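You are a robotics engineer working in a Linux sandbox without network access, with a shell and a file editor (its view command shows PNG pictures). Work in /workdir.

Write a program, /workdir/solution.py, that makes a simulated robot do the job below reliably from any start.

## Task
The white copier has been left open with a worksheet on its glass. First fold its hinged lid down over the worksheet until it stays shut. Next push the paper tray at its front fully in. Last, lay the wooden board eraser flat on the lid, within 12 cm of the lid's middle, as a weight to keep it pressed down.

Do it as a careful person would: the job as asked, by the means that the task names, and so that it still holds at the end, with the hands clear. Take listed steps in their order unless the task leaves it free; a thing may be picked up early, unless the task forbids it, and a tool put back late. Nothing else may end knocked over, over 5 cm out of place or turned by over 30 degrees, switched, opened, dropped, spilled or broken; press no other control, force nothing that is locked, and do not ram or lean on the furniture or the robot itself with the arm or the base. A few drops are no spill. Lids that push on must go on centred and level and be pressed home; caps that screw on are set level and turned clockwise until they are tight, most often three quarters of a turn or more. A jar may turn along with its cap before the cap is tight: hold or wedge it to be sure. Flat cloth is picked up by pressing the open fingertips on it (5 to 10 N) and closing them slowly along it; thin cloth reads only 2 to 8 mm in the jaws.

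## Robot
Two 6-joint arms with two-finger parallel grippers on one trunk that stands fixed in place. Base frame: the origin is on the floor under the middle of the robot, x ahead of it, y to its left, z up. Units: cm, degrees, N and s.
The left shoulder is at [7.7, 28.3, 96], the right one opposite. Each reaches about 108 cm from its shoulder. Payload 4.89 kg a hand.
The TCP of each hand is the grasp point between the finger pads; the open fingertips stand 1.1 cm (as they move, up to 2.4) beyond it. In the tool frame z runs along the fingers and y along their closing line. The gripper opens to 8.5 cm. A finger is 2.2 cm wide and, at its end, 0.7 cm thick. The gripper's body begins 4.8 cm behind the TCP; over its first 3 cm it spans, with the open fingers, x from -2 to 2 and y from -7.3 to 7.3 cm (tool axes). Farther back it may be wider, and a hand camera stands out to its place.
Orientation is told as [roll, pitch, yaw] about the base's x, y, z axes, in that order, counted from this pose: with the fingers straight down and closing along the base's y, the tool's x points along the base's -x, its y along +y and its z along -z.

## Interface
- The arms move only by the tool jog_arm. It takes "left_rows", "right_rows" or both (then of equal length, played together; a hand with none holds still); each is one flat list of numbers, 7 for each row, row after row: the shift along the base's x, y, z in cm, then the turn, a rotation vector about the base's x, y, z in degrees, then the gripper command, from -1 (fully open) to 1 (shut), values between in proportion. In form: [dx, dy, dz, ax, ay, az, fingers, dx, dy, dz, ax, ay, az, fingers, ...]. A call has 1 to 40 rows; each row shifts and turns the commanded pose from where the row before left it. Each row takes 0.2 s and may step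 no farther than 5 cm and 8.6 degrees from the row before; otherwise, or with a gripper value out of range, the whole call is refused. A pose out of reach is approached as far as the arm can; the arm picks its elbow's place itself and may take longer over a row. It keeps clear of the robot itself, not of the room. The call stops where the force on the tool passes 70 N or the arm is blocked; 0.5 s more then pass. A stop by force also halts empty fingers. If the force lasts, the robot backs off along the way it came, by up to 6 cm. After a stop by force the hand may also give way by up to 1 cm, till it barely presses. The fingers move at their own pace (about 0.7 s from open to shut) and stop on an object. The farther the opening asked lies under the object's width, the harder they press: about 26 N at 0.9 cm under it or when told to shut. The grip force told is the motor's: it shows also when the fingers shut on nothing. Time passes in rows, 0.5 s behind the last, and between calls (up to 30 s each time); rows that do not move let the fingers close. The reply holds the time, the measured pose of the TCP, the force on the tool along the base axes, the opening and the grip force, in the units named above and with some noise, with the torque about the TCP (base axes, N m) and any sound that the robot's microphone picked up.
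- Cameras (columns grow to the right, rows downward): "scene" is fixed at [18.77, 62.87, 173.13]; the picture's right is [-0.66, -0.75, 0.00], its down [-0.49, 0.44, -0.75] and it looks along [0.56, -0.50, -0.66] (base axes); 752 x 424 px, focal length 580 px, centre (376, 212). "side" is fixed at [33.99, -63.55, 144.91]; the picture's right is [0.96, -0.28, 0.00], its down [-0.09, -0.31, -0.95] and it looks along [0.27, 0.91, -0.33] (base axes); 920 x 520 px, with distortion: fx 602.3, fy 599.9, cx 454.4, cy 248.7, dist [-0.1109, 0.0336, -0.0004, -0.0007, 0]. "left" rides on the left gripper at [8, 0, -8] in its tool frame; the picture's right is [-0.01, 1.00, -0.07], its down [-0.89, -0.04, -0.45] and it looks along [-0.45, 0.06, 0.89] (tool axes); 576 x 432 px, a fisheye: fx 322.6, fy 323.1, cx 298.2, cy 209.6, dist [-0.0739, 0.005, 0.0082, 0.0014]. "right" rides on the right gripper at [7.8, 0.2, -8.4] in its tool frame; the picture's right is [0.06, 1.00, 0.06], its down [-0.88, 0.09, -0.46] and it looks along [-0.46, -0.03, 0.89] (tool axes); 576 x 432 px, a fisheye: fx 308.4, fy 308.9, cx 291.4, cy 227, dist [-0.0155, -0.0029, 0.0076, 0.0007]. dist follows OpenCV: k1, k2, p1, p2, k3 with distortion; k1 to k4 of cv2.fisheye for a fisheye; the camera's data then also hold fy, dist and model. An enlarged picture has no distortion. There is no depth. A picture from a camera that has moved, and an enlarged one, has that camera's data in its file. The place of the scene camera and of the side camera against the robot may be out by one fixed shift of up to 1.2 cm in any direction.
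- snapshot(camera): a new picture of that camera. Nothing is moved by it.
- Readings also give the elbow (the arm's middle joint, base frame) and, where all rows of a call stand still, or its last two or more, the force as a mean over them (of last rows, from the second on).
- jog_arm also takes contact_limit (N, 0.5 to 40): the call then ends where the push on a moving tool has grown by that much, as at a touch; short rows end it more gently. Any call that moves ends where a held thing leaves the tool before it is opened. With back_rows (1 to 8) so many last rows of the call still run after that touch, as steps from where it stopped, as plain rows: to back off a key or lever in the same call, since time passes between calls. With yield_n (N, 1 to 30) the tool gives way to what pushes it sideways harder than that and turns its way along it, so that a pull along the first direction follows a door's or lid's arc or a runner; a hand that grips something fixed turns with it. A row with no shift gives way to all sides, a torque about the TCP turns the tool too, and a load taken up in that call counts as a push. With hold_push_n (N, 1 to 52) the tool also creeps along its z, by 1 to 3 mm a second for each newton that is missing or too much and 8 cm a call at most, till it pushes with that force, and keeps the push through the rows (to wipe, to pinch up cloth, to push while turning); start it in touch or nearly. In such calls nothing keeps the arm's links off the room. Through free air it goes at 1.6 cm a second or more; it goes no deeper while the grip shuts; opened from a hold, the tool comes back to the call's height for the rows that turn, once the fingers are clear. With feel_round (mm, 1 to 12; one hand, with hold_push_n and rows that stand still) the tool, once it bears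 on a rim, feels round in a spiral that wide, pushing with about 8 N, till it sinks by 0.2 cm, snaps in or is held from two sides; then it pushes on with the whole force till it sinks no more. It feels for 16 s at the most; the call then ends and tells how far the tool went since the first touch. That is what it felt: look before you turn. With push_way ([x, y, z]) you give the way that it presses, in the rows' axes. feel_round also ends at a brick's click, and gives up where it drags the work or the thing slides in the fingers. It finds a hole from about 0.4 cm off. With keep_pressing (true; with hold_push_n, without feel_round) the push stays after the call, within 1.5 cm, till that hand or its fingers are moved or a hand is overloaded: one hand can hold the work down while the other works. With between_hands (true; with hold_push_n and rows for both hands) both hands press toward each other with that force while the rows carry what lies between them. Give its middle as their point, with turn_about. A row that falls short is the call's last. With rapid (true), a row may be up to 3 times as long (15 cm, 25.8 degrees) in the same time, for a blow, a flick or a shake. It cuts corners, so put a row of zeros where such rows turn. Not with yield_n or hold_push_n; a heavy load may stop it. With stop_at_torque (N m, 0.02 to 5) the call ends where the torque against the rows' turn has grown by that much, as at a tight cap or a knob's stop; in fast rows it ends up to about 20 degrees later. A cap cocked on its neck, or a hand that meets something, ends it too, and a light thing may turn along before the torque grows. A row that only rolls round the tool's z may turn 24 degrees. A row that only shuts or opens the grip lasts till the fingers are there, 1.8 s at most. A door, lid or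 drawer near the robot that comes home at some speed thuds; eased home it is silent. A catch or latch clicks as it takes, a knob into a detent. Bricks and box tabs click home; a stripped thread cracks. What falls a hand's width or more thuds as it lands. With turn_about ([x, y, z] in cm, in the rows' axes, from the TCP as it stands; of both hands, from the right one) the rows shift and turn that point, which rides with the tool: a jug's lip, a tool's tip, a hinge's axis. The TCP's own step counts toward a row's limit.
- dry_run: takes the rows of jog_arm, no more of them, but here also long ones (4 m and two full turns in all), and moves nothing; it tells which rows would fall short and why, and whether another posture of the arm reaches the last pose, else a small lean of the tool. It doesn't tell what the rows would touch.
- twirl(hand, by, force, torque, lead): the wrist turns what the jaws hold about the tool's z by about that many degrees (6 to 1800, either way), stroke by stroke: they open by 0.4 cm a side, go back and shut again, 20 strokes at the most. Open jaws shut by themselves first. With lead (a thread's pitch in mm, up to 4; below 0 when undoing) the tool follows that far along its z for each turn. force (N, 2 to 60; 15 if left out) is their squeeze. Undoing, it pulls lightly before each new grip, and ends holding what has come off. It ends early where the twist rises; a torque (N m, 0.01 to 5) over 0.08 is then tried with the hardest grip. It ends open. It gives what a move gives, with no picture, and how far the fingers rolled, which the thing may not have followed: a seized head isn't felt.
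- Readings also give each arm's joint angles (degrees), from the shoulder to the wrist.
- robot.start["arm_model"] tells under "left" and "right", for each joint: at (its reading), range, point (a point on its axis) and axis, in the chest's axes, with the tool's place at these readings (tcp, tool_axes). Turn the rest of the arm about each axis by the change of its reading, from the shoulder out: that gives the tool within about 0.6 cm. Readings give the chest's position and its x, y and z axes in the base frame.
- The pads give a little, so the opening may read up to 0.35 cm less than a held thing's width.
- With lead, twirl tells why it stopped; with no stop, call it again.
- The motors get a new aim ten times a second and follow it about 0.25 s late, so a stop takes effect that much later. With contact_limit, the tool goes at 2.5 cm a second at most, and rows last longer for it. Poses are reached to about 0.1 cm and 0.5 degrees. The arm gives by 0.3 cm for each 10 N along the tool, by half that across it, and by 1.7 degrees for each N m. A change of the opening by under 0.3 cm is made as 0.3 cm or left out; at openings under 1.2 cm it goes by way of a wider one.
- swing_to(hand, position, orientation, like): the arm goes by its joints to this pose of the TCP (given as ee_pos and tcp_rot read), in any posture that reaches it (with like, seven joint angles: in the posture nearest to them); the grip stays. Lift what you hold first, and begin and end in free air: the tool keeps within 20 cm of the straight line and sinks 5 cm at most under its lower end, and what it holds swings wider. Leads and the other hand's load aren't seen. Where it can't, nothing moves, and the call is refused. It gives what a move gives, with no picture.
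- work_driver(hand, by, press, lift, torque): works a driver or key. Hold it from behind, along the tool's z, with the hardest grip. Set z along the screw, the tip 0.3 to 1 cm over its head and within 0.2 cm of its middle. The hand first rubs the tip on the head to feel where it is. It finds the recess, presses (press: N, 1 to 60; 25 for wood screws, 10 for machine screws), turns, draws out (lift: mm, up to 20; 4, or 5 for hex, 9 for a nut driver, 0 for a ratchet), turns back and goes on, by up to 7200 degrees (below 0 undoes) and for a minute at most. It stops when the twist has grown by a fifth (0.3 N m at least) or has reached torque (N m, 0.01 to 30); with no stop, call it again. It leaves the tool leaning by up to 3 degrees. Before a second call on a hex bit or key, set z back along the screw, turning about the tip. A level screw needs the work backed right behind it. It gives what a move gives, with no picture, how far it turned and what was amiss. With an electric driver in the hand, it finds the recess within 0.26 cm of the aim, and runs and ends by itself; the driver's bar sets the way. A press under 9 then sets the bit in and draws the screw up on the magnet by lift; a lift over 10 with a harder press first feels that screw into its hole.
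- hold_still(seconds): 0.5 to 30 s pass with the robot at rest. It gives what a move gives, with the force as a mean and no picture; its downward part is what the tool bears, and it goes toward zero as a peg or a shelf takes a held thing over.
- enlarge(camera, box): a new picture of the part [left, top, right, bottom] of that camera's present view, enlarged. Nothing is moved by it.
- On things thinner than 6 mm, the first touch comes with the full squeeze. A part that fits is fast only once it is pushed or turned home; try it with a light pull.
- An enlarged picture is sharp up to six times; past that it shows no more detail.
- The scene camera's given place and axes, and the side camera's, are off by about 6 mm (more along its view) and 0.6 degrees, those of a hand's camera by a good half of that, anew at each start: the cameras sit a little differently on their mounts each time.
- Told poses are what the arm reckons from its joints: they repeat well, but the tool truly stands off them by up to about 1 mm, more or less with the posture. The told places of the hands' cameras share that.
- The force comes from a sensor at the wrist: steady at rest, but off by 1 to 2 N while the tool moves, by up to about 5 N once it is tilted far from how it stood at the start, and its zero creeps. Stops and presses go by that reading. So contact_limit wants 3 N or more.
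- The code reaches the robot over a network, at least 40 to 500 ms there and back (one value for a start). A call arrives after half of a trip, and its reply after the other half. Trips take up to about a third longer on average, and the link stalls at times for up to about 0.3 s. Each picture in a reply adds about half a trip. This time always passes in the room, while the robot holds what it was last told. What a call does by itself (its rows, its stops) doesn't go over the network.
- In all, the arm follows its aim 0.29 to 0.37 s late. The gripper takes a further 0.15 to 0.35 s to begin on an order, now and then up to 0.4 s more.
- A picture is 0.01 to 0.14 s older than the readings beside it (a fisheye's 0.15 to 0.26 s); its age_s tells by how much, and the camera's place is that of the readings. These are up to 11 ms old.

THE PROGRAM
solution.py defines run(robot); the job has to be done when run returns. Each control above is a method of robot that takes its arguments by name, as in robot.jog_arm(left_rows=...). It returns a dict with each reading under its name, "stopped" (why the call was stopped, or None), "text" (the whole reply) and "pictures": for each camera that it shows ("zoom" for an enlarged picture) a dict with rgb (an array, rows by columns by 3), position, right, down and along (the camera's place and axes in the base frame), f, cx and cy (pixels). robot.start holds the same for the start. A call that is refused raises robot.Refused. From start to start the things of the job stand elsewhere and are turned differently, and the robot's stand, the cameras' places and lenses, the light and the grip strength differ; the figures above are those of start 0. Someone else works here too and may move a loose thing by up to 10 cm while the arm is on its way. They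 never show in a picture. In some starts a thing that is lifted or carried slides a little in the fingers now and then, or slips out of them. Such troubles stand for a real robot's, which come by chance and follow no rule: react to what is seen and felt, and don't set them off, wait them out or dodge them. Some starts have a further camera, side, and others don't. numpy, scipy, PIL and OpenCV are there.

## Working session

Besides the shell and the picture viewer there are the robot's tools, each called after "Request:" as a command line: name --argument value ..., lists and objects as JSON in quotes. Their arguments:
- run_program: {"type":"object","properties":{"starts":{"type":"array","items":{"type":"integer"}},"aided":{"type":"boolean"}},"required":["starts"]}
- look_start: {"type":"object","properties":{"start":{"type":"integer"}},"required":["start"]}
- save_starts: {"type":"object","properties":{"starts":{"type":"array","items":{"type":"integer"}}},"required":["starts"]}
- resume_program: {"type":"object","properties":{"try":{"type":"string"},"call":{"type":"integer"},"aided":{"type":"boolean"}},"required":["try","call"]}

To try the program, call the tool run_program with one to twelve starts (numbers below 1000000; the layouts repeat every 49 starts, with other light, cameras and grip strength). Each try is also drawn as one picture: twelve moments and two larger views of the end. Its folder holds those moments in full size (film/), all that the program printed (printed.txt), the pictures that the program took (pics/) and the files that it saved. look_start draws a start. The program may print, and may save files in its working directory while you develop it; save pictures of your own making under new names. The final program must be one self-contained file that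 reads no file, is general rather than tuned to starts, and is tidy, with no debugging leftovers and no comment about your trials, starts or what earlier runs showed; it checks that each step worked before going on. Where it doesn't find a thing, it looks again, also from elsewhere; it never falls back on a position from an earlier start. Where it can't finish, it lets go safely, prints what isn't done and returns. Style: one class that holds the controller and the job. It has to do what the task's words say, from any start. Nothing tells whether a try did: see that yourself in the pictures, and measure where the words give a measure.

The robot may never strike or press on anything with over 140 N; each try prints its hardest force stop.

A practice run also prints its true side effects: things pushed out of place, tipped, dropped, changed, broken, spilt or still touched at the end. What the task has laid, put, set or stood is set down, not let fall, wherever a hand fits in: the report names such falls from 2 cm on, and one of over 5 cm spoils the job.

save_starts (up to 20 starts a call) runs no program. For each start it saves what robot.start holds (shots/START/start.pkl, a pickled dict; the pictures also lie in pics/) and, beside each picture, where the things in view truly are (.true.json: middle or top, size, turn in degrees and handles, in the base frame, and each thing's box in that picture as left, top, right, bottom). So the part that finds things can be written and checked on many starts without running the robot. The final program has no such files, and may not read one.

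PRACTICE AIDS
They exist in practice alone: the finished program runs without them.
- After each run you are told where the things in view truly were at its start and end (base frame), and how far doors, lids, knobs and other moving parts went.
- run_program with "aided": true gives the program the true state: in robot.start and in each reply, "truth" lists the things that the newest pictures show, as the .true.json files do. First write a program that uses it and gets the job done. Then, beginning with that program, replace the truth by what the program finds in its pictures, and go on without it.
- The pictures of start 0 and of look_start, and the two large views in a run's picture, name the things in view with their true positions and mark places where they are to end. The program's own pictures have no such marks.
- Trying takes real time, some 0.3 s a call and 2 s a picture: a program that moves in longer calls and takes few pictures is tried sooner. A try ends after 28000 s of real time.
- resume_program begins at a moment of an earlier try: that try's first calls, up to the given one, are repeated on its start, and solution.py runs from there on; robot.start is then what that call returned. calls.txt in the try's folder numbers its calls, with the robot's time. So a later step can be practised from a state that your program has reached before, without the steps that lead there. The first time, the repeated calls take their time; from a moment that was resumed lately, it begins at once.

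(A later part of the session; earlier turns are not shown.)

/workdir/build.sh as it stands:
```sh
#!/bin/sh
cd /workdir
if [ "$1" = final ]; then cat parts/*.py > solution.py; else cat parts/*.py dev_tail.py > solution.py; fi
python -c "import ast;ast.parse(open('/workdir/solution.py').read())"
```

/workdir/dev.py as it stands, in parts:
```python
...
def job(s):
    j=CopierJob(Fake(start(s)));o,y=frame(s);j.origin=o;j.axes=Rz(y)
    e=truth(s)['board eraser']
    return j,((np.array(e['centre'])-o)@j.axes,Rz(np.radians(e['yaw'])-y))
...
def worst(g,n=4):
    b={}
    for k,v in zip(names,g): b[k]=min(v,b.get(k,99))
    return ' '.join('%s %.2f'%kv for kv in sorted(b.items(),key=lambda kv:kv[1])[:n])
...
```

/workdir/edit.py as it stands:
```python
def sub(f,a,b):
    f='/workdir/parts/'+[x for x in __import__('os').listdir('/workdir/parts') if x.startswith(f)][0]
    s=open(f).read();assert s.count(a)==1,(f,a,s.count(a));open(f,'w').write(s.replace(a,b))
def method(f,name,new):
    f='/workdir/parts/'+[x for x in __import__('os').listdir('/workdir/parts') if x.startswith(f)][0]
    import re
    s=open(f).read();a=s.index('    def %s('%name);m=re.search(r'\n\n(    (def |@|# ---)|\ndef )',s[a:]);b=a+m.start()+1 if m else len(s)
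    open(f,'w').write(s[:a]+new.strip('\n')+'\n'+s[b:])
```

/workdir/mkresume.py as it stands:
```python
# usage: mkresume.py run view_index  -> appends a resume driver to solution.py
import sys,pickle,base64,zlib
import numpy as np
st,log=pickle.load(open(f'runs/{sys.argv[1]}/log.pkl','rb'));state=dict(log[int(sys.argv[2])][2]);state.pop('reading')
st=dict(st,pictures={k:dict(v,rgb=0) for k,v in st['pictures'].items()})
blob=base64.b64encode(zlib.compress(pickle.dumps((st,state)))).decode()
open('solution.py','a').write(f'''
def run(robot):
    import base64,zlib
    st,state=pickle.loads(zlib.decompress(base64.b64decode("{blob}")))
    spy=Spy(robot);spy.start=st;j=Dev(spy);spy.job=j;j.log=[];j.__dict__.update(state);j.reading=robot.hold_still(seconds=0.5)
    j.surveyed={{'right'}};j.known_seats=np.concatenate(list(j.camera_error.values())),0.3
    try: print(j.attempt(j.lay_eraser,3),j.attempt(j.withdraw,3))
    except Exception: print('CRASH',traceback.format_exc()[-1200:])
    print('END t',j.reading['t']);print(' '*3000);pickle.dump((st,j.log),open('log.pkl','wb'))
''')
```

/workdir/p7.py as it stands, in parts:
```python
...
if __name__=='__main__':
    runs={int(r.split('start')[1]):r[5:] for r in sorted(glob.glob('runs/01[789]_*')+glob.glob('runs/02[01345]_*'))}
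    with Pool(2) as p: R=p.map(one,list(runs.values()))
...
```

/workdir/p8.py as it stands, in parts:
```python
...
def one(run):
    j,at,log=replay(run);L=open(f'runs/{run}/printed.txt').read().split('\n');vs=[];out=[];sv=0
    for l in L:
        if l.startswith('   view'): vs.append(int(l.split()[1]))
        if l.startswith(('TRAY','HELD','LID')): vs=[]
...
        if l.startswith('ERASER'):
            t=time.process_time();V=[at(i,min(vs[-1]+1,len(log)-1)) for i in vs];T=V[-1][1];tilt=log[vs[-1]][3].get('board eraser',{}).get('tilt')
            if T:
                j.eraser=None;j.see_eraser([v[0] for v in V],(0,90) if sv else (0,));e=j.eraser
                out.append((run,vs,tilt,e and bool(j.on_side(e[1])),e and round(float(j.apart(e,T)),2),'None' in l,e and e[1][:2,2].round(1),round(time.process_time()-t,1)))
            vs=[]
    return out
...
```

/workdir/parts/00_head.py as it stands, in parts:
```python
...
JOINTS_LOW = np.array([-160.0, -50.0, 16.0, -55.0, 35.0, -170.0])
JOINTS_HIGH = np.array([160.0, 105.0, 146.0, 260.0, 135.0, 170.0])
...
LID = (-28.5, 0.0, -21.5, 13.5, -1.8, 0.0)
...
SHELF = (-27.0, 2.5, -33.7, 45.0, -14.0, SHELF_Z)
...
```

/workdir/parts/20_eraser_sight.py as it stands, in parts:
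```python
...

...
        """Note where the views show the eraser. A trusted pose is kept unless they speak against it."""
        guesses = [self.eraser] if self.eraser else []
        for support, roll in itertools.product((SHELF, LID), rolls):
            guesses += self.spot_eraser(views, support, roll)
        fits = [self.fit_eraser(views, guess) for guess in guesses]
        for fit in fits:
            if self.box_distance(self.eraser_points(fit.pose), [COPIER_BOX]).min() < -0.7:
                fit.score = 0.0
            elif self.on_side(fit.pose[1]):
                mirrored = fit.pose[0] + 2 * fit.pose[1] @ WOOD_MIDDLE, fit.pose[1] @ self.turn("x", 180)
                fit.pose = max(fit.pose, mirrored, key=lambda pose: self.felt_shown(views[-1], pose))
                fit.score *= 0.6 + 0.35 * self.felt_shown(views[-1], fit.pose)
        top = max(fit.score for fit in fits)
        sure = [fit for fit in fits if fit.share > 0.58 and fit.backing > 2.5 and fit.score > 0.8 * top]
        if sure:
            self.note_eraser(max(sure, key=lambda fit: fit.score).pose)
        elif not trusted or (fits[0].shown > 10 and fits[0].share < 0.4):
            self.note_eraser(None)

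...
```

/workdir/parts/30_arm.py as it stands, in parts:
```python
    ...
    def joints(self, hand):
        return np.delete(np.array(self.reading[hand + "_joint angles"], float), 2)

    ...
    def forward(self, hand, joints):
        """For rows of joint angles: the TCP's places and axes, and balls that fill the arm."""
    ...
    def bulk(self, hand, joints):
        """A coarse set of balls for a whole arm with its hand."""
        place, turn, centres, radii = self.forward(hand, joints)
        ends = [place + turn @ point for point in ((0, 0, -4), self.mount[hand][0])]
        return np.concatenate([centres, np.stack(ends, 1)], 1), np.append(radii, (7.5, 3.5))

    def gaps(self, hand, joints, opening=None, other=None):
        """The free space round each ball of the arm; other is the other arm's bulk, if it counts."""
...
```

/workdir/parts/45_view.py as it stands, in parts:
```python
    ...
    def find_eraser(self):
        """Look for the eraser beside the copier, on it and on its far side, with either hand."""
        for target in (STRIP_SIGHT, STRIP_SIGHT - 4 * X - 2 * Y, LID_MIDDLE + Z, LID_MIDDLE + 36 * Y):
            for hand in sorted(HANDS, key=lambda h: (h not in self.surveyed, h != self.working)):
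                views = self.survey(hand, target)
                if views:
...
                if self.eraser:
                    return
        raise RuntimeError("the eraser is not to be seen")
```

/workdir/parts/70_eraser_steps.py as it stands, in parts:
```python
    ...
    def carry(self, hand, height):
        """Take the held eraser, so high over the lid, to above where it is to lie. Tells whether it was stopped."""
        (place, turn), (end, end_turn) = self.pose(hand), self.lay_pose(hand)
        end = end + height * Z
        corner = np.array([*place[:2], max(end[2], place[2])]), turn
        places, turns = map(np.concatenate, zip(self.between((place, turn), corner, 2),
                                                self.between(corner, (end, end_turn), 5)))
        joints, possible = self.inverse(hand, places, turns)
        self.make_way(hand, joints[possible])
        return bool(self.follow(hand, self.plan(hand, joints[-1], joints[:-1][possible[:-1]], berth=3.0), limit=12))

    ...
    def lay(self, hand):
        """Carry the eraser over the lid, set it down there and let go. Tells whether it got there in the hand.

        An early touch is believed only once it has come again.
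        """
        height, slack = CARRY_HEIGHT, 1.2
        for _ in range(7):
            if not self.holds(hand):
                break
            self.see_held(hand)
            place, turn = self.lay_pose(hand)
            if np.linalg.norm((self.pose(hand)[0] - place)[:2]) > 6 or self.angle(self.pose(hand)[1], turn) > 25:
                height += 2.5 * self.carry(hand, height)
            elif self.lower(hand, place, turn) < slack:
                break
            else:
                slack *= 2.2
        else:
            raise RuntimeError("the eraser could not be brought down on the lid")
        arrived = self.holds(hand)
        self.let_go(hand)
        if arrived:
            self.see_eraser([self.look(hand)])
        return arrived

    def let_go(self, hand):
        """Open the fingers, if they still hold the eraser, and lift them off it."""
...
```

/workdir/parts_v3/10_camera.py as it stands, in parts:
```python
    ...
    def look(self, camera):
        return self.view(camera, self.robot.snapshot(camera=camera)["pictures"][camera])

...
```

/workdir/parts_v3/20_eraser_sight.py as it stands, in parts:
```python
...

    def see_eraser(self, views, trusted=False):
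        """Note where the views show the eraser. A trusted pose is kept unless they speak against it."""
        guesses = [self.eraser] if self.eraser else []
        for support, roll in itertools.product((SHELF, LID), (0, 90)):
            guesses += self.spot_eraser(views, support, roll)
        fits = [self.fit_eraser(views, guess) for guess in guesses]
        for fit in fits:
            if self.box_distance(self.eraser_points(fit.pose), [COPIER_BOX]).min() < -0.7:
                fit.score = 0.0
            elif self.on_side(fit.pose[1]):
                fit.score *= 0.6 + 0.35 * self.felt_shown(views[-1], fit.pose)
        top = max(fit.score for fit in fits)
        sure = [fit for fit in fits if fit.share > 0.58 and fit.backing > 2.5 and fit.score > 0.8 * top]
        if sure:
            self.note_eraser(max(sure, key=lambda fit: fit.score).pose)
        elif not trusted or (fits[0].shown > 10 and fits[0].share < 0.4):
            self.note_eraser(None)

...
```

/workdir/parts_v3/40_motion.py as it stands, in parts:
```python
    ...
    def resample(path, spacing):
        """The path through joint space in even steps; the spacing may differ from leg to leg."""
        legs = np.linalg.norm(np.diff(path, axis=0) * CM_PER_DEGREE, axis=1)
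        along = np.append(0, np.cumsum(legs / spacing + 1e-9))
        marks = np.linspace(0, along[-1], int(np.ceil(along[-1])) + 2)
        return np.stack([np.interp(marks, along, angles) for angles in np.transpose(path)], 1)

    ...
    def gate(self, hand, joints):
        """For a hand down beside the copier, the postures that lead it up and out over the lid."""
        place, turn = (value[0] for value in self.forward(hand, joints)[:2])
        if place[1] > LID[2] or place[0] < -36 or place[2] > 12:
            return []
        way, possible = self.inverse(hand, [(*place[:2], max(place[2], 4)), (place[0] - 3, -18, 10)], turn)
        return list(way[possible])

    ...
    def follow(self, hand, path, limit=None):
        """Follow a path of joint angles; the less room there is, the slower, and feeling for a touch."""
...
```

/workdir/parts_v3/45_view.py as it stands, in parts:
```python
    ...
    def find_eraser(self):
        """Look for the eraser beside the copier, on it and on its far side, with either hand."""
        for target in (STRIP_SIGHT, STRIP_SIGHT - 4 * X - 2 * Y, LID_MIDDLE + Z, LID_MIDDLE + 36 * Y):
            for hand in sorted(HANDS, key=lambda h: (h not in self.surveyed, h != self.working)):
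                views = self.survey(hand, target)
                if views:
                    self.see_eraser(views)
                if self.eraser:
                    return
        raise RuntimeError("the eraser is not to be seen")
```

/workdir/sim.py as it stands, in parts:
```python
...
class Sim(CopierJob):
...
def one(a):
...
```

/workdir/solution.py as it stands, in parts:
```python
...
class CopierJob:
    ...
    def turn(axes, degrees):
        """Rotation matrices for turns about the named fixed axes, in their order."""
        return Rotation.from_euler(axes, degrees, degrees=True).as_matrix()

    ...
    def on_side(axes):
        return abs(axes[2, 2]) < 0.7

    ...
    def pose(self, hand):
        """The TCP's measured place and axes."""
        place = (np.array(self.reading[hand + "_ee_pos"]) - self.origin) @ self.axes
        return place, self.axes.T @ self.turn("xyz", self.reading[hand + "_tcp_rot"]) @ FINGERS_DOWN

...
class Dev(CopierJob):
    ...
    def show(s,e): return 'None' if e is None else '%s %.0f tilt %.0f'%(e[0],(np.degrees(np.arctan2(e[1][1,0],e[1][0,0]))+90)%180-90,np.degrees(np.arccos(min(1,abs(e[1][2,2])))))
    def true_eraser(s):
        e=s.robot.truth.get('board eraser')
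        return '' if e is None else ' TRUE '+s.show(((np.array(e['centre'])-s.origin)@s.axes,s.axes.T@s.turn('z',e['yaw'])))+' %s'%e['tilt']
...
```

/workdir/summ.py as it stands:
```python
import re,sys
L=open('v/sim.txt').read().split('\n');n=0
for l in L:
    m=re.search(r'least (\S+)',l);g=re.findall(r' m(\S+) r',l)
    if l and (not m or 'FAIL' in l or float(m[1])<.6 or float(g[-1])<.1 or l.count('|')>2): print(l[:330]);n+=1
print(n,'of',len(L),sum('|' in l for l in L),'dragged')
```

View /workdir/v/a.png

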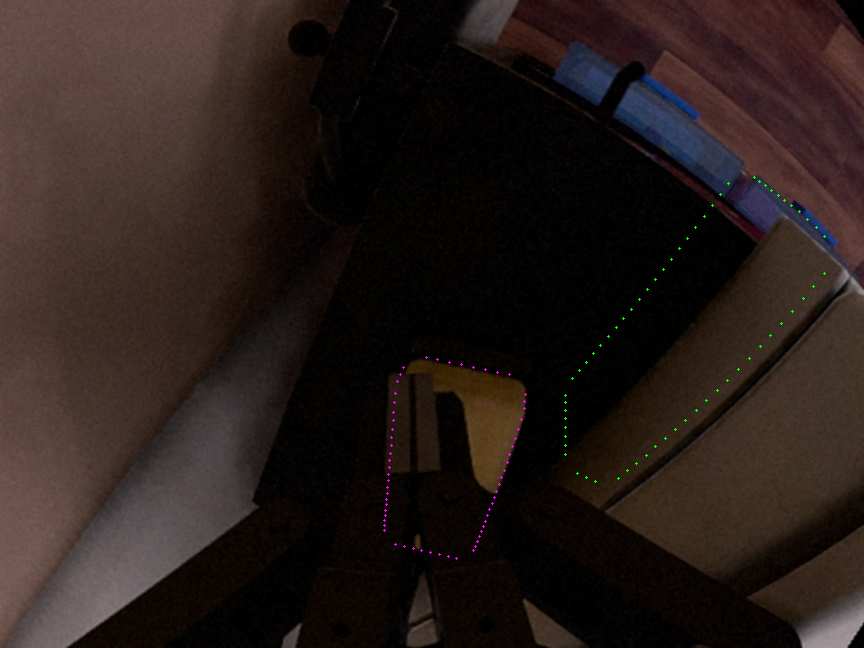

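```bash
cd /workdir && python - <<'E'
from edit import *
sub('20','def see_eraser(self, views, trusted=False):','def see_eraser(self, views, rolls=(0,), trusted=False):')
sub('20','itertools.product((SHELF, LID), (0, 90))','itertools.product((SHELF, LID), rolls)')
sub('45','self.see_eraser(views)','self.see_eraser(views, rolls=(0, 90))')
sub('70','''        self.let_go(hand)
        self.see_eraser([self.look(hand)])
        return arrived''','''        self.let_go(hand)
        if arrived:
            self.see_eraser([self.look(hand)])
        return arrived''')
E
sed -i 's/j.see_eraser(\[v\[0\] for v in V\])/j.see_eraser([v[0] for v in V],(0,90) if sv else (0,))/; s/        if l.startswith((.TRAY.,.HELD.,.LID.)): vs=\[\]/&\n        if l.startswith(("SURVEY","PICK","DRAG","LAY")): sv=l[0]=="S"/; s/vs=\[\];out=\[\]/vs=[];out=[];sv=0/' p8.py
OMP_NUM_THREADS=1 timeout 570 python p8.py "01[789]" "02[013489]" | awk '$3!=90 || $4!="True"'; ./build.sh && python mkresume.py 028_start99 16
```

```text
323 none 13 was none 17 cpu 1.4
018_start10 [18] 0 False 1.96 False [-0.  0.] 0.7
018_start3 [18, 19, 20] 0 False 8.45 False [0. 0.] 1.4
018_start4 [21] 1 False 25.81 False [ 0. -0.] 0.2
019_start30 [20] 0 True 13.17 False [-0.  1.] 0.7
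021_start9 [25] 0 False 29.4 False [ 0. -0.] 0.2
028_start99 [16] 90 None None True None 0.2
028_start99 [18] 90 False 1.15 False [-0.  0.] 0.2
028_start99 [19] 90 None None True None 0.2
028_start99 [21] 90 None None False None 0.2
028_start99 [22] 90 False 1.19 True [-0.  0.] 0.2
028_start99 [24] 90 None None False None 0.2
028_start99 [25] 90 False 0.88 True [-0.  0.] 0.2
028_start99 [27] 90 False 0.9 False [-0.  0.] 0.2
028_start99 [28] 90 False 0.87 True [-0.  0.] 0.2
028_start99 [30] 90 False 1.2 False [-0.  0.] 0.2
028_start99 [31] 90 False 1.78 False [0. 0.] 0.2
028_start99 [34] 90 False 1.85 False [-0. -0.] 0.2
029_start107 [29] 0 False 11.79 False [0. 0.] 0.2
```

Request:
resume_program --try "028_start99" --call 53 --aided true

```text
start 99: the program ran to its end; ended at 182 s after 30 calls; force stops 0; side effects: none; picture: runs/032_start99/film.png
truly, at the start (base frame, cm): copier lid middle [82.4, -30.0, 102.6], turned to 52.5 degrees (shut 0.0, open 80.0); copier paper tray middle [62.3, -27.9, 80.5], slid to 10.0 (shut 0.0, open 22.0); board eraser middle [74.0, -55.8, 81.2], turned 62.0 degrees
truly, at the end (base frame, cm): copier lid middle [77.6, -30.5, 90.8], turned to -0.0 degrees (shut 0.0, open 80.0); copier paper tray middle [72.2, -26.8, 80.5], slid to 0.0 (shut 0.0, open 22.0); board eraser middle [76.0, -29.7, 93.4], turned 73.0 degrees
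truly, parts that move: copier lid turns from 0 (shut) to 80 (open) degrees: 52.5 at the start, -0 to 52.5 on the way, -0 at the end; copier paper tray slides from 0 (shut) to 220 (open) mm: 100 at the start, 0 to 100 on the way, 0 at the end; copier power key slides from 0 (shut) to 3 (open) mm: -0 at the start, -0 to -0 on the way, -0 at the end; copier copy key slides from 0 (shut) to 3 (open) mm: -0 at the start, -0 to -0 on the way, -0 at the end
```

```bash
cd /workdir; grep -E "^(ERASER|GRASP|HELD|TROUBLE|Not|SURVEY|None)|heard|stopped" runs/032_start99/printed.txt | sed 's/  */ /g' | cut -c1-140; grep -cE "^(DRAG|PICK)" runs/019_start30/printed.txt; sed -n '/^HELD/,$p' runs/032_start99/printed.txt | sed 's/  */ /g' | cut -c1-110 | head -16
```

```text
SURVEY right [-16. -23.5 -8.8]
ERASER [-17.46 -32.38 -9.9 ] 45 tilt 90 TRUE [-17.58 -32.43 -9.87] 45 tilt 0 90
GRASP merit 1.49 room 2.22 right [ 0. 16. -2. 0. 0. 0.] 6.5 0.4s
ERASER [-17.63 -32.46 -9.89] 45 tilt 90 TRUE [-17.58 -32.43 -9.87] 45 tilt 0 90
HELD [-0.13 -0. 2.73] [-0.16 0.06 2.69] [-17.69 -32.44 -5.39] 45 tilt 90 TRUE [-17.69 -32.52 -5.37] 45 tilt 0 90
HELD [-0.16 0.06 2.69] [-0.17 0.07 2.76] [-14.4 -4.01 6.09] 65 tilt 35 TRUE [-14.48 -4. 6.23] 65 tilt 0 35
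 170.1 r 26 [-16.09 -2.55 4.18] F [ 1.2 -3.6 -3.7] op 3.44 gap -0.02 7 stopped in row 21 (right hand): the force on the tool changed by as m
ERASER [-15.74 -3.35 1.69] 66 tilt 0 TRUE [-15.82 -3.36 1.73] 67 tilt 0 0
None None
0
HELD [-0.13 -0. 2.73] [-0.16 0.06 2.69] [-17.69 -32.44 -5.39] 45 tilt 90 TRUE [-17.69 -32.52 -5.37] 45 tilt 0 
 plan 30 0.2s room 1.74
 154.4 r 23 [-16.28 -24.04 8.13] F [ 0.7 -0.7 -2.2] op 3.44 gap 2.95 12
 163.9 r 23 [-16.16 -2.54 7.63] F [ 1.9 -3.9 -5. ] op 3.44 gap 3.45 12
 view 3 right
HELD [-0.16 0.06 2.69] [-0.17 0.07 2.76] [-14.4 -4.01 6.09] 65 tilt 35 TRUE [-14.48 -4. 6.23] 65 tilt 0 35
 165.3 r 2 [-16.05 -2.52 6.82] F [ 1.3 -3.5 -5.1] op 3.44 gap 2.56 8
 170.1 r 26 [-16.09 -2.55 4.18] F [ 1.2 -3.6 -3.7] op 3.44 gap -0.02 7 stopped in row 21 (right hand): the for
 172.7 r 9 [-16.08 -2.54 4.19] F [ 1.5 -3.4 -5.1] op 4.28 gap 0.71 
 175.2 r 6 [-19.55 -0.88 6.54] F [ 1.4 -3.1 -4.8] op 4.23 gap 2.72 15
 view 4 right
ERASER [-15.74 -3.35 1.69] 66 tilt 0 TRUE [-15.82 -3.36 1.73] 67 tilt 0 0
WITHDRAW
 plan 37 0.2s room 2.74
 181.6 r 25 [-61.25 -4.74 42.68] F [ 0.2 -0.1 -0.1] op 4.23 gap 7.00 
None None
```

```bash
cd /workdir && python - <<'E'
from edit import *
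sub('20','''def see_eraser(self, views, rolls=(0,), trusted=False):
        """Note where the views show the eraser. A trusted pose is kept unless they speak against it."""
        guesses = [self.eraser] if self.eraser else []
''','''def see_eraser(self, views, from_afar=False, trusted=False):
        """Note where the views show the eraser. A trusted pose is kept unless they speak against it.

        Only views from afar show enough of it to tell that it has rolled onto its side.
        """
        guesses = [self.eraser] if self.eraser else []
        rolls = (0, 90) if from_afar or (self.eraser and self.on_side(self.eraser[1])) else (0,)
''')
sub('45','rolls=(0, 90)','from_afar=True')
E
cat > probe6.py <<'E'

def sh(s,h):
    if not hasattr(s,'swung'):
        s.swung=1;m,a=s.held[h];sw=s.turn('y',22 if s.origin[1]>0 else -50);s.held[h]=sw@m,sw@a;print('FAULT swing')
    p,R=s.pose(h);s.look(h);print('HELD',s.show((p+R@s.held[h][0],R@s.held[h][1])),s.true_eraser())
Dev.see_held=sh
E
./build.sh && cat probe6.py >> solution.py; cat sim.py | head -70
```

```text
"""Offline kinematic stand-in: runs the planning of the whole job with true places."""
from dev import *
from multiprocessing import Pool
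import traceback
def yaw(e): return (np.degrees(np.arctan2(e[1][1,0],e[1][0,0]))+90)%180-90
class Sim(CopierJob):
    def setpose(s,h,p,R):
        s.reading=dict(s.reading);q,ok=s.inverse(h,p,R)
        s.reading[h+'_ee_pos']=s.axes@p+s.origin
        s.reading[h+'_tcp_rot']=Rotation.from_matrix(s.axes@R@FINGERS_DOWN.T).as_euler('xyz',degrees=True)
        s.reading[h+'_joint angles']=np.insert(q[0],2,0)
    def jog(s,h,places,turns,check=False,**o):
        turns=np.broadcast_to(turns,(len(places),3,3));s.t+=.2*len(places)+.8
        for p,R in zip(places,turns):
            if h in s.held and 'contact_limit' in o and p[1]>-20 and (p+R@s.held[h][0])[2]<1.65: return 'touch'
            if o.get('contact_limit')==4 and p[2]<s.floor: return 'touch'
            s.setpose(h,p,R)
        if check and not (s.phase=='tray' and places[-1][2]<0 and places[0][2]<0):
            g=s.gaps(h,s.inverse(h,places,turns)[0],other=s.bulk(s.other(h),s.joints(s.other(h))))
            if g.min()<s.least[0]: s.least=(g.min(),s.phase,worst(g.min(0),1))
    def set_jaws(s,h,op,rows=1):
        s.asked[h]=op;s.opening[h]=op if not s.span or op>s.span else s.span
    def press_home(s,h,way,home,*a):
        p,R=s.pose(h);s.setpose(h,p+way*(home-(p+s.fingertip(R,way))@way),R);s.out+=' '+h[0];return 0.
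    def fit_copier(s,*a,**k): pass
    def see_eraser(s,c=None,trusted=0): s.note_eraser(s.E)
    def see_lid(s,v): return 0.
    see_tray=see_lid
    def look(s,c): return {}
    def see_held(s,h): pass
    def survey(s,*a): p,s.phase=s.phase,'survey';r=super().survey(*a);s.phase=p;return r
    def hover(s,*a):
        sp,s.span=s.span,0;r=super().hover(*a);s.span=sp;return r
    def drag(s,h,st,sh,pr):
        s.phase='drag';s.out+=' |%s %s|'%(h[0],st.round(0).astype(int).tolist());s.floor=s.drag_poses(s.eraser,st[None],0)[0][0,2];super().drag(h,st,sh,pr);e=s.E;r=s.r;s.floor=-99
        s.E=(e[0]+sh+r.normal(0,.15,3)*(1,1,0),Rz(r.normal(0,.01)*np.linalg.norm(sh))@e[1]);s.see_eraser();return False
    def better_places(s,*a): o=s.out;r=super().better_places(*a);s.out=o;return r
    def best_grasp(s,e):
        g=super().best_grasp(e);s.out+=' (%.1f %.1f %.0f) m%.2f r%.2f'%(*e[0][:2],yaw(e),g[0],g[1]);return g
    def pick(s,h,st,op):
        s.phase='pick';s.out+=' PICK %s %s'%(h[0],st.round(1).tolist());s.span=s.grasp_poses(s.eraser,st[None])[2][0];return super().pick(h,st,op)
    def lay(s,h):
        s.phase='lay';p,R=s.lay_pose(h);s.E=(p+R@s.held[h][0],R@s.held[h][1]);r=super().lay(h);s.span=0;s.out+=' LAID %.0f'%np.linalg.norm((s.E[0]-LID_MIDDLE)[:2]);return r
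def one(a):
    s,k=a;_,e=job(s);j=Sim(Fake(start(s)));j.origin,j.axes=_.origin,_.axes;r=j.r=np.random.default_rng(100*s+k);t=time.process_time()
    while k:
        e=(np.array([r.uniform(-22,-7),r.uniform(-31.8,-25),-10.5]),Rz(r.uniform(0,np.pi)))
        if e[0][1]+5.5*abs(e[1][1,0])+2.3*abs(e[1][0,0])<-22.3: break
    T=truth(s);j.lid_angle=T['copier lid']['now'];j.tray_out=T['copier paper tray']['now']
    j.E=e;j.span=0;j.t=0;j.out='%d/%d'%(s,k);j.least=(9,'','')
    try:
        j.phase='lid';j.shut_lid();j.phase='tray';j.push_tray();j.lay_eraser();j.phase='home';j.withdraw()
    except RuntimeError as x: j.out+=' FAIL %s %s'%(j.phase,x)
    except Exception: j.out+=traceback.format_exc()
    return j.out+' least %.2f %s %s'%j.least+' cpu %.0fs t %.0f'%(time.process_time()-t,j.t)
if __name__=='__main__':
  S=eval(sys.argv[1]);K=eval(sys.argv[2]) if len(sys.argv)>2 else [0]
  with Pool(2) as p:
    for o in p.imap(one,[(s,k) for k in K for s in S]): print(o,flush=True)
```

Request:
run_program --starts '[98,105,115]' --aided true

```text
start 98: the program ran to its end; ended at 177 s after 76 calls; force stops 0; side effects: none; picture: runs/033_start98/film.png
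truly, at the start (base frame, cm): copier lid middle [78.2, 34.4, 102.5], turned to 50.0 degrees (shut 0.0, open 80.0); copier paper tray middle [61.9, 24.2, 80.9], slid to 9.38 (shut 0.0, open 22.0); board eraser middle [89.5, 10.6, 81.6], turned -92.0 degrees
truly, at the end (base frame, cm): copier lid middle [75.0, 31.3, 91.2], turned to -0.0 degrees (shut 0.0, open 80.0); copier paper tray middle [68.5, 30.8, 80.9], slid to 0.0 (shut 0.0, open 22.0); board eraser middle [74.9, 32.1, 93.8], turned -93.0 degrees
truly, parts that move: copier lid turns from 0 (shut) to 80 (open) degrees: 50 at the start, -0 to 50 on the way, -0 at the end; copier paper tray slides from 0 (shut) to 220 (open) mm: 93.8 at the start, -0 to 93.8 on the way, 0 at the end; copier power key slides from 0 (shut) to 3 (open) mm: -0 at the start, -0 to -0 on the way, -0 at the end; copier copy key slides from 0 (shut) to 3 (open) mm: -0 at the start, -0 to -0 on the way, -0 at the end

start 105: the program ran to its end; ended at 176 s after 84 calls; force stops 0; side effects: none; picture: runs/033_start105/film.png
truly, at the start (base frame, cm): copier lid middle [82.7, -34.0, 103.8], turned to 53.8 degrees (shut 0.0, open 80.0); copier paper tray middle [63.9, -30.3, 81.6], slid to 8.59 (shut 0.0, open 22.0); board eraser middle [78.0, -59.1, 82.3], turned 75.0 degrees
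truly, at the end (base frame, cm): copier lid middle [77.6, -34.1, 91.9], turned to -0.0 degrees (shut 0.0, open 80.0); copier paper tray middle [72.5, -30.0, 81.6], slid to 0.0 (shut 0.0, open 22.0); board eraser middle [77.7, -34.3, 94.5], turned 134.0 degrees
truly, parts that move: copier lid turns from 0 (shut) to 80 (open) degrees: 53.8 at the start, -0 to 53.8 on the way, -0 at the end; copier paper tray slides from 0 (shut) to 220 (open) mm: 85.9 at the start, -0 to 85.9 on the way, 0 at the end; copier power key slides from 0 (shut) to 3 (open) mm: -0 at the start, -0 to -0 on the way, -0 at the end; copier copy key slides from 0 (shut) to 3 (open) mm: -0 at the start, -0 to -0 on the way, -0 at the end

start 115: the program ran to its end; ended at 175 s after 78 calls; force stops 0; side effects: board eraser was let fall 3 cm into its place; picture: runs/033_start115/film.png
truly, at the start (base frame, cm): copier lid middle [93.8, -20.0, 101.0], turned to 43.9 degrees (shut 0.0, open 80.0); copier paper tray middle [76.7, -15.5, 80.5], slid to 8.87 (shut 0.0, open 22.0); board eraser middle [87.7, -45.6, 81.2], turned 147.0 degrees
truly, at the end (base frame, cm): copier lid middle [90.4, -20.0, 90.8], turned to -0.0 degrees (shut 0.0, open 80.0); copier paper tray middle [85.5, -15.7, 80.5], slid to 0.0 (shut 0.0, open 22.0); board eraser middle [90.3, -18.6, 93.4], turned -150.0 degrees
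truly, parts that move: copier lid turns from 0 (shut) to 80 (open) degrees: 43.9 at the start, -0 to 43.9 on the way, -0 at the end; copier paper tray slides from 0 (shut) to 220 (open) mm: 88.7 at the start, -0 to 88.7 on the way, 0 at the end; copier power key slides from 0 (shut) to 3 (open) mm: -0 at the start, -0 to -0 on the way, -0 at the end; copier copy key slides from 0 (shut) to 3 (open) mm: -0 at the start, -0 to -0 on the way, -0 at the end
```

```bash
cd /workdir && for s in 98 105 115; do echo == $s; sed -n '/^FAULT/,$p' runs/033_start$s/printed.txt | grep -E "^(ERASER|GRASP|HELD|TROUBLE|Not|SURVEY)|heard|stopped" | sed 's/  */ /g' | cut -c1-100; done; sed -i 's/def see_eraser(s,c=None,trusted=0)/def see_eraser(s,*a,**k)/' sim.py; OMP_NUM_THREADS=1 timeout 560 python sim.py "range(36)" "[0,2]" > v/sim.txt; python summ.py | cut -c1-260 | head -30
```

```text
== 98
HELD [-19.21 -29.71 -6.48] 40 tilt 22 TRUE [-18.72 -29.24 -6.02] 43 tilt 0 7
HELD [-14.37 -3.9 5.25] 40 tilt 1 TRUE [-14.07 -3.5 5.88] 43 tilt 0 24
 156.0 l 25 [-15.17 -4.41 4.92] F [-1. -0.3 -3. ] op 4.6 gap 1.48 7 stopped in row 11 (left hand): t
 158.5 l 19 [-15.12 -4.41 4.65] F [-1.6 -0.4 -5.3] op 4.6 gap 1.32 15 stopped in row 9 (left hand): 
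HELD [-14.34 -4.03 2.98] 40 tilt 0 TRUE [-13.93 -3.64 3.68] 42 tilt 0 20
 163.5 l 26 [-15.22 -4.41 4.68] F [-1.2 -0.2 -3.5] op 4.6 gap 1.23 7 stopped in row 13 (left hand): 
 165.9 l 17 [-15.23 -4.44 4.45] F [-1.2 -0.5 -5.2] op 4.6 gap 1.14 15 stopped in row 8 (left hand): 
ERASER [-13.96 -3.66 1.69] 42 tilt 0 TRUE [-13.86 -3.57 1.68] 42 tilt 0 0
== 105
HELD [-14.6 -28.83 -4.43] 77 tilt 50 TRUE [-14.68 -29.44 -5.87] 73 tilt 0 3
 126.6 r 25 [-14.11 -28.77 0.01] F [ 0.3 -1.7 0. ] op 4.6 gap 1.83 12 stopped in row 9 (right hand):
HELD [-13.69 -26.85 0.28] 83 tilt 51 TRUE [-13.62 -27.37 -1.07] 77 tilt 0 4
 128.8 r 32 [-13.96 -28.74 0.98] F [ 0.2 -1.8 -0.4] op 4.6 gap 1.60 12 stopped in row 3 (right hand)
HELD [-13.55 -26.82 1.24] 83 tilt 50 TRUE [-13.52 -27.37 -0.17] 77 tilt 0 4
 131.0 r 26 [-13.98 -28.71 1.86] F [-0.1 -1.5 0.1] op 4.6 gap 1.70 12 stopped in row 3 (right hand):
HELD [-13.57 -26.78 2.08] 84 tilt 49 TRUE [-13.52 -27.37 0.73] 77 tilt 0 5
HELD [-14.43 -3.93 12.71] -49 tilt 0 TRUE [-13.39 -5.07 12.23] -53 tilt 0 50
 150.0 r 11 [-13.47 -5.16 7.27] F [2.7 1.7 1.8] op 4.6 gap 4.23 8 stopped in row 11 (right hand): th
 151.5 r 37 [-13.49 -5.15 7.26] F [2.8 1.5 2.4] op 4.6 gap 4.23 7 stopped in row 4 (right hand): the
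 153.6 r 37 [-13.53 -5.14 7.29] F [3. 1.3 2.9] op 4.6 gap 4.23 15 stopped in row 7 (right hand): the
HELD [-14.43 -4. 5.95] -49 tilt 0 TRUE [-13.39 -5.07 5.53] -53 tilt 0 50
 155.0 r 3 [-13.57 -5.17 7.3 ] F [2.5 1.5 2.5] op 4.6 gap 4.25 8 stopped in row 3 (right hand): the 
 156.6 r 37 [-13.56 -5.15 7.31] F [3.2 1.3 2.3] op 4.6 gap 4.29 7 stopped in row 4 (right hand): the
 158.6 r 37 [-13.56 -5.14 7.3 ] F [2. 1.7 3.6] op 4.6 gap 4.25 15 stopped in row 7 (right hand): the
HELD [-14.46 -3.99 5.96] -49 tilt 0 TRUE [-13.49 -5.07 5.53] -54 tilt 0 50
 160.0 r 3 [-13.56 -5.12 7.31] F [2.7 2.2 3.1] op 4.6 gap 4.19 8 stopped in row 3 (right hand): the 
 161.6 r 37 [-13.57 -5.15 7.31] F [3. 2.4 2.4] op 4.6 gap 4.22 7 stopped in row 5 (right hand): the 
 163.6 r 37 [-13.57 -5.15 7.31] F [2.8 2.3 2.5] op 4.6 gap 4.22 15 stopped in row 7 (right hand): th
ERASER [-14.27 -4.38 1.7 ] -48 tilt 0 TRUE [-14.38 -4.44 1.83] -48 tilt 0 0
== 115
HELD [-16.92 -29.61 -3.61] -38 tilt 50 TRUE [-16.63 -30. -6.19] -32 tilt 0 1
 140.8 r 33 [-12.8 -4.9 7.75] F [-2.5 -0.1 -0.6] op 4.77 gap 3.38 12 stopped in row 25 (right hand):
HELD [-14.78 -6.97 6.67] 27 tilt 31 TRUE [-12.58 -6.74 5.41] 59 tilt 0 50
HELD [-16.43 -4.01 7.67] 28 tilt 0 TRUE [-14.44 -3.07 6.41] 35 tilt 0 50
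 146.1 r 5 [-14.18 -2.65 8.27] F [-1.9 0.4 -1.3] op 4.68 gap 4.84 8 stopped in row 4 (right hand): t
 148.3 r 21 [-14.15 -2.62 7.84] F [-2.3 -0.1 -1.4] op 4.68 gap 4.38 7 stopped in row 7 (right hand):
 150.9 r 38 [-14.12 -2.59 7.55] F [-1.7 0.3 0.6] op 4.68 gap 4.11 15 stopped in row 9 (right hand): 
HELD [-16.32 -3.93 5.89] 28 tilt 0 TRUE [-14.74 -3.07 5.01] 30 tilt 0 40
 152.4 r 3 [-14.21 -2.64 7.51] F [-1.8 0.4 0.2] op 4.68 gap 4.05 8 stopped in row 3 (right hand): th
 154.0 r 36 [-14.21 -2.62 7.5 ] F [-1.8 -0. 1.5] op 4.68 gap 4.04 7 stopped in row 5 (right hand): t
 156.3 r 36 [-14.2 -2.56 7.34] F [-1.9 0.2 -0.4] op 4.68 gap 3.92 15 stopped in row 8 (right hand): 
HELD [-16.39 -3.91 5.68] 28 tilt 0 TRUE [-14.94 -3.08 4.91] 30 tilt 0 38
 157.9 r 2 [-14.2 -2.61 7.34] F [-1.8 0.8 0.3] op 4.68 gap 3.83 8 stopped in row 2 (right hand): the
 159.5 r 35 [-14.21 -2.61 7.33] F [-1.9 0.2 0.9] op 4.68 gap 3.93 7 stopped in row 5 (right hand): t
 161.8 r 35 [-14.15 -2.55 7.06] F [-2.1 -0.3 -1.2] op 4.64 gap 3.79 15 stopped in row 8 (right hand)
ERASER [-14.54 -2.88 1.7 ] 31 tilt 0 TRUE [-14.54 -2.87 1.71] 31 tilt 0 0
26/0 r l (-16.6 -27.2 22) m0.91 r1.12 PICK r [0.0, -20.0, -0.5, -3.1, 0.0, 0.0] LAID 0 least 0.30 lay cap 1.05 cpu 3s t 103
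17/2 r r (-11.9 -31.5 18) m0.08 r0.65 PICK r [0.0, 14.0, -15.0, -3.1, 0.0, 0.0] LAID 0 least 0.72 pick cpl 0.72 cpu 10s t 82
24/2 r r (-14.2 -28.3 17) m-3.19 r-1.29 |r [30, -10, -19, -4, -1]| (-20.9 -28.5 16) m0.91 r2.07 PICK l [0.0, -52.0, -7.0, -3.6, 0.0, 0.0] LAID 0 least 0.34 drag cpl 0.34 cpu 12s t 128
3 of 73 25 dragged
```

```bash
cd /workdir && python - <<'E'
from dev import *
import os
np.set_printoptions(precision=1,suppress=True,linewidth=200)
S=sorted(int(s) for s in os.listdir('shots'));print(S)
E=np.array([job(s)[1][0] for s in S]);print(np.sort(E[:,0]));print(np.percentile(E[:,1],[0,10,50,90,100]))
E
sed -i 's/r.uniform(-22,-7)/r.uniform(*((-22,-7) if k<10 else (-8,-3)))/; s/<-22.3: break/<-22.3 and e[0][0]+5.5*abs(e[1][0,0])+2.3*abs(e[1][1,0])<-.5: break/' sim.py; OMP_NUM_THREADS=1 timeout 540 python sim.py "range(36)" "[10]" > v/sim10.txt; wc -l v/sim10.txt; grep FAIL v/sim10.txt | cut -c1-240
```

```text
[0, 1, 2, 3, 4, 5, 6, 7, 8, 9, 10, 11, 12, 13, 14, 15, 16, 17, 18, 19, 20, 21, 22, 23, 24, 25, 26, 27, 28, 29, 30, 31, 32, 33, 34, 35, 4900, 4952, 5003, 5054, 5105, 5156, 5207, 5258, 5309, 5360, 5411, 5462, 5513, 5564, 5615, 5666, 5717, 490001, 490053, 490105]
[-22.  -21.7 -21.7 -21.5 -20.6 -20.6 -20.6 -20.6 -20.2 -20.2 -20.1 -20.1 -19.6 -19.6 -18.7 -18.7 -18.3 -18.3 -18.1 -17.9 -17.9 -17.9 -17.9 -17.9 -17.  -16.9 -16.6 -16.6 -16.6 -16.2 -16.2 -15.9 -15.8
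 -15.8 -15.6 -15.1 -14.6 -14.6 -14.6 -14.2 -14.2 -13.9 -13.8 -13.6 -13.1 -12.1 -12.1 -12.  -11.5 -11.5 -11.5 -11.5 -11.1 -11.1  -9.1  -9.1]
[-31.8 -30.6 -29.1 -27.1 -26.3]
36 v/sim10.txt
9/10 l r (-6.6 -27.0 7) m-4.26 r-2.19 FAIL tray no hand fits in beside the eraser least 3.50 tray tip 3.50 cpu 8s t 55
15/10 l r (-4.9 -29.2 -79) m-4.90 r-2.57 FAIL tray no hand fits in beside the eraser least 2.75 tray tip 2.75 cpu 9s t 51
24/10 r r (-6.9 -28.4 -53) m-2.98 r-1.15 FAIL tray no hand fits in beside the eraser least 3.15 tray tip 3.15 cpu 10s t 50
31/10 r l (-6.6 -28.7 -33) m0.95 r1.07 PICK r [180.0, 10.0, -1.0, -1.3, 1.0, 0.0] FAIL lay the right arm has no clear way least 1.07 pick cap 1.07 cpu 3s t 69
```

```bash
cd /workdir && python - <<'E'
from dev import *
import re
np.set_printoptions(precision=1,suppress=True,linewidth=200)
n=0
for d in sorted(glob.glob('runs/01[789]_*')+glob.glob('runs/02*')+glob.glob('runs/03[03]*')):
    s=int(d.split('start')[1])%49;e=job(s)[1][0];P=[]
    for l in open(d+'/printed.txt'):
        if l.startswith('ERASER ['): P.append(np.array(l[8:l.index(']')].split(),float))
    n+=1
    if P and np.linalg.norm((P[0]-e)[:2])>1.2: print(d[5:],e[:2],P[0][:2])
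print(n)
E
cat > t.py <<'E'
import sim
from sim import *
np.set_printoptions(precision=1,suppress=True,linewidth=200)
old=Sim.plan
def plan(s,h,goal,vias=None,berth=8.):
    if vias is not None:
        Q=np.array([s.joints(h),*vias,goal])
        for q in Q: print(q,s.forward(h,q)[0][0],worst(s.gaps(h,q)[0],2),s.gaps(h,q).min().round(2))
    return old(s,h,goal,vias,berth)
Sim.plan=plan
print(one((31,10)))
E
python t.py
```

```text
86
[-18.   46.2  68.5 124.8  90.4   8. ] [ -6.4 -30.1  -4.7] cap 1.12 blk 1.84 0.79
[-18.   43.2  65.2 118.4  90.4   8. ] [ -6.4 -30.1   0.9] cap -0.08 bump 0.45 -0.08
[-18.   41.   60.6 111.6  90.4   8. ] [ -6.4 -30.1   6.5] cap -1.60 bump 0.38 -1.6
[-14.8  37.2  67.  114.2  91.   11.1] [ -7.8 -25.    6.5] cap 2.75 tip 4.29 2.24
[-11.4  34.   72.3 116.2  91.5  14.5] [ -9.3 -19.9   6.5] tip 4.19 pad 5.14 3.5
[ -7.7  31.3  76.6 117.7  92.2  18.1] [-10.7 -14.7   6.5] tip 4.15 pad 5.06 3.5
[ -3.8  29.2  79.9 118.7  92.8  22. ] [-12.2  -9.6   6.5] tip 4.15 pad 5.06 3.5
[  0.3  27.6  82.3 119.3  93.5  26.1] [-13.6  -4.5   6.5] tip 4.15 pad 5.06 3.5
31/10 r l (-6.6 -28.7 -33) m0.95 r1.07 PICK r [180.0, 10.0, -1.0, -1.3, 1.0, 0.0] FAIL lay the right arm has no clear way least 1.07 pick cap 1.07 cpu 4s t 69
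```

```bash
cd /workdir && python - <<'E'
from edit import *
method('40','plan','''
    def routes(self, hand, start, goal):
        """Lists of postures to pass on the way to the goal, the most direct first."""
        out, back = self.gate(hand, start), self.gate(hand, goal)[::-1]
        detours = ([start, *out][-1] + [*back, goal][0]) / 2 + self.random.normal((0, -25, 10, -15, 0, 0), 12, (7, 6))
        direct = [[], out + back] if out and back else [out + back]
        return direct + [[*out, detour, *back] for detour in np.clip(detours, JOINTS_LOW, JOINTS_HIGH)]

    def plan(self, hand, goal, routes=None, berth=8.0):
        """A clear path of joint angles from where the arm is to the goal."""
        start = self.joints(hand)
        other = self.bulk(self.other(hand), self.joints(self.other(hand)))
        enough = min(self.gaps(hand, [start, goal], other=other).min(), 1.8) - 0.3
        tried = []
        for route in routes or self.routes(hand, start, goal):
            path = self.relax(hand, self.resample([start, *route, goal], 3.0), other, berth)
            tried.append((self.gaps(hand, self.resample(path, 0.7), other=other).min(), path))
            if tried[-1][0] >= enough:
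                break
        room, path = max(tried, key=lambda option: option[0])
        if room < min(enough, 0.25):
            raise RuntimeError(f"the {hand} arm has no clear way")
        return path
''')
sub('70','''        return bool(self.follow(hand, self.plan(hand, joints[-1], joints[:-1][possible[:-1]], berth=3.0), limit=12))''',
'''        route = joints[:-1][possible[:-1]]
        routes = [route, *(route + self.random.normal(0, 2, (5, 1, 6)))]
        return bool(self.follow(hand, self.plan(hand, joints[-1], routes, berth=3.0), limit=12))''')
E
cat > t.py <<'E'
import sim
from sim import *
np.set_printoptions(precision=1,suppress=True,linewidth=200)
old=Sim.relax
def relax(s,h,path,other,berth):
    r=old(s,h,path,other,berth)
    if berth==3: print(s.gaps(h,path,other=other).min(1),'\n',s.gaps(h,r,other=other).min(1),s.gaps(h,s.resample(r,.7),other=other).min())
    return r
Sim.relax=relax
print(one((31,10)))
E
python t.py
```

```text
[ 0.8  0.7 -0.  -1.5 -1.6 -0.5  0.9  2.1  2.7  3.5  3.5  3.5  3.5  3.5  3.5  3.5  3.5  3.5] 
 [0.8 1.9 1.5 1.3 1.3 1.8 2.5 2.9 3.1 3.1 3.2 3.2 3.3 3.3 3.3 3.4 3.4 3.5] -0.36861857771873474
[ 0.8 -0.  -1.1 -2.8 -3.9 -2.7 -1.3  0.1  1.6  2.6  2.6  2.6  2.6  2.5  2.5  2.6  2.9  3.2  3.5] 
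 [0.8 1.7 1.8 1.8 1.7 1.8 2.  2.  2.4 2.7 2.9 3.1 3.2 3.2 3.2 3.2 3.3 3.4 3.5] 0.7908493280410767
31/10 r l (-6.6 -28.7 -33) m0.95 r1.07 PICK r [180.0, 10.0, -1.0, -1.3, 1.0, 0.0] LAID 0 least 0.97 lay cap 1.23 cpu 5s t 91
```

```bash
cd /workdir && python - <<'E'
from dev import *
np.set_printoptions(precision=1,suppress=True,linewidth=200)
n=0
for d in sorted(glob.glob('runs/01[789]_*')+glob.glob('runs/02*')+glob.glob('runs/03[03]*')):
    last=None;touched=0;n+=1
    for l in open(d+'/printed.txt'):
        if 'stopped' in l or l.startswith(('HELD','FAULT','LAY')): touched=1
        if l.startswith('ERASER ['):
            p=np.array(l[8:l.index(']')].split(),float)
            if last is not None and not touched and np.linalg.norm(p-last)>1.: print(d[5:],last[:2],p[:2])
            last=p;touched=0
print(n)
E
./build.sh final; awk 'length>120{print FILENAME": "FNR": "length}' solution.py; python -m pyflakes solution.py 2>&1 | head; python -m pycodestyle --max-line-length=120 solution.py 2>&1| head -20
```

```text
017_start5 [-11.7 -28.8] [-19.6 -28.6]
017_start5 [-19.6 -28.6] [-19.7 -31.6]
018_start10 [-11.9 -29.7] [-15.6 -28.3]
018_start10 [-15.6 -28.3] [-17.6 -27.7]
018_start10 [-17.5 -27.7] [-10.6 -29.1]
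018_start10 [-10.8 -29.1] [-18.4 -28.4]
018_start10 [-18.3 -28.4] [-11.4 -31.2]
018_start3 [-20.2 -28.8] [-11.8 -29.1]
018_start6 [-11.7 -26.8] [-14.9 -31.1]
019_start23 [-16.1 -30.9] [-10.3 -30. ]
019_start23 [-10.2 -29.8] [-11.2 -28.6]
019_start24 [-17.9 -28.6] [-19.8 -25.9]
019_start24 [-20.  -25.8] [-20.4 -24.3]
019_start30 [-16.2 -27. ] [-12.5 -26.3]
019_start32 [-13.8 -28.2] [-18.9 -28.7]
019_start32 [-18.7 -28.7] [-17.7 -31.6]
021_start32 [-13.8 -28.1] [-19.  -25.3]
023_start31 [-19.6 -29.9] [-13.6 -29.8]
024_start72 [-15.9 -30.8] [-11.6 -28.2]
025_start52 [-20.2 -29. ] [-12.8 -29.5]
025_start53 [-14.1 -29. ] [-11.3 -27.8]
025_start67 [-22. -31.] [-13.5 -27.4]
029_start107 [-15.3 -10.5] [ -6.1 -12.1]
030_start113 [-21.8 -28.1] [-15.6 -28.7]
030_start98 [-18.7 -29.2] [-15.9 -28.4]
86
solution.py: 585: 123
solution.py: 1026: 123
solution.py: 1051: 121
python3.13: No module named pyflakes
python3.13: No module named pycodestyle
```

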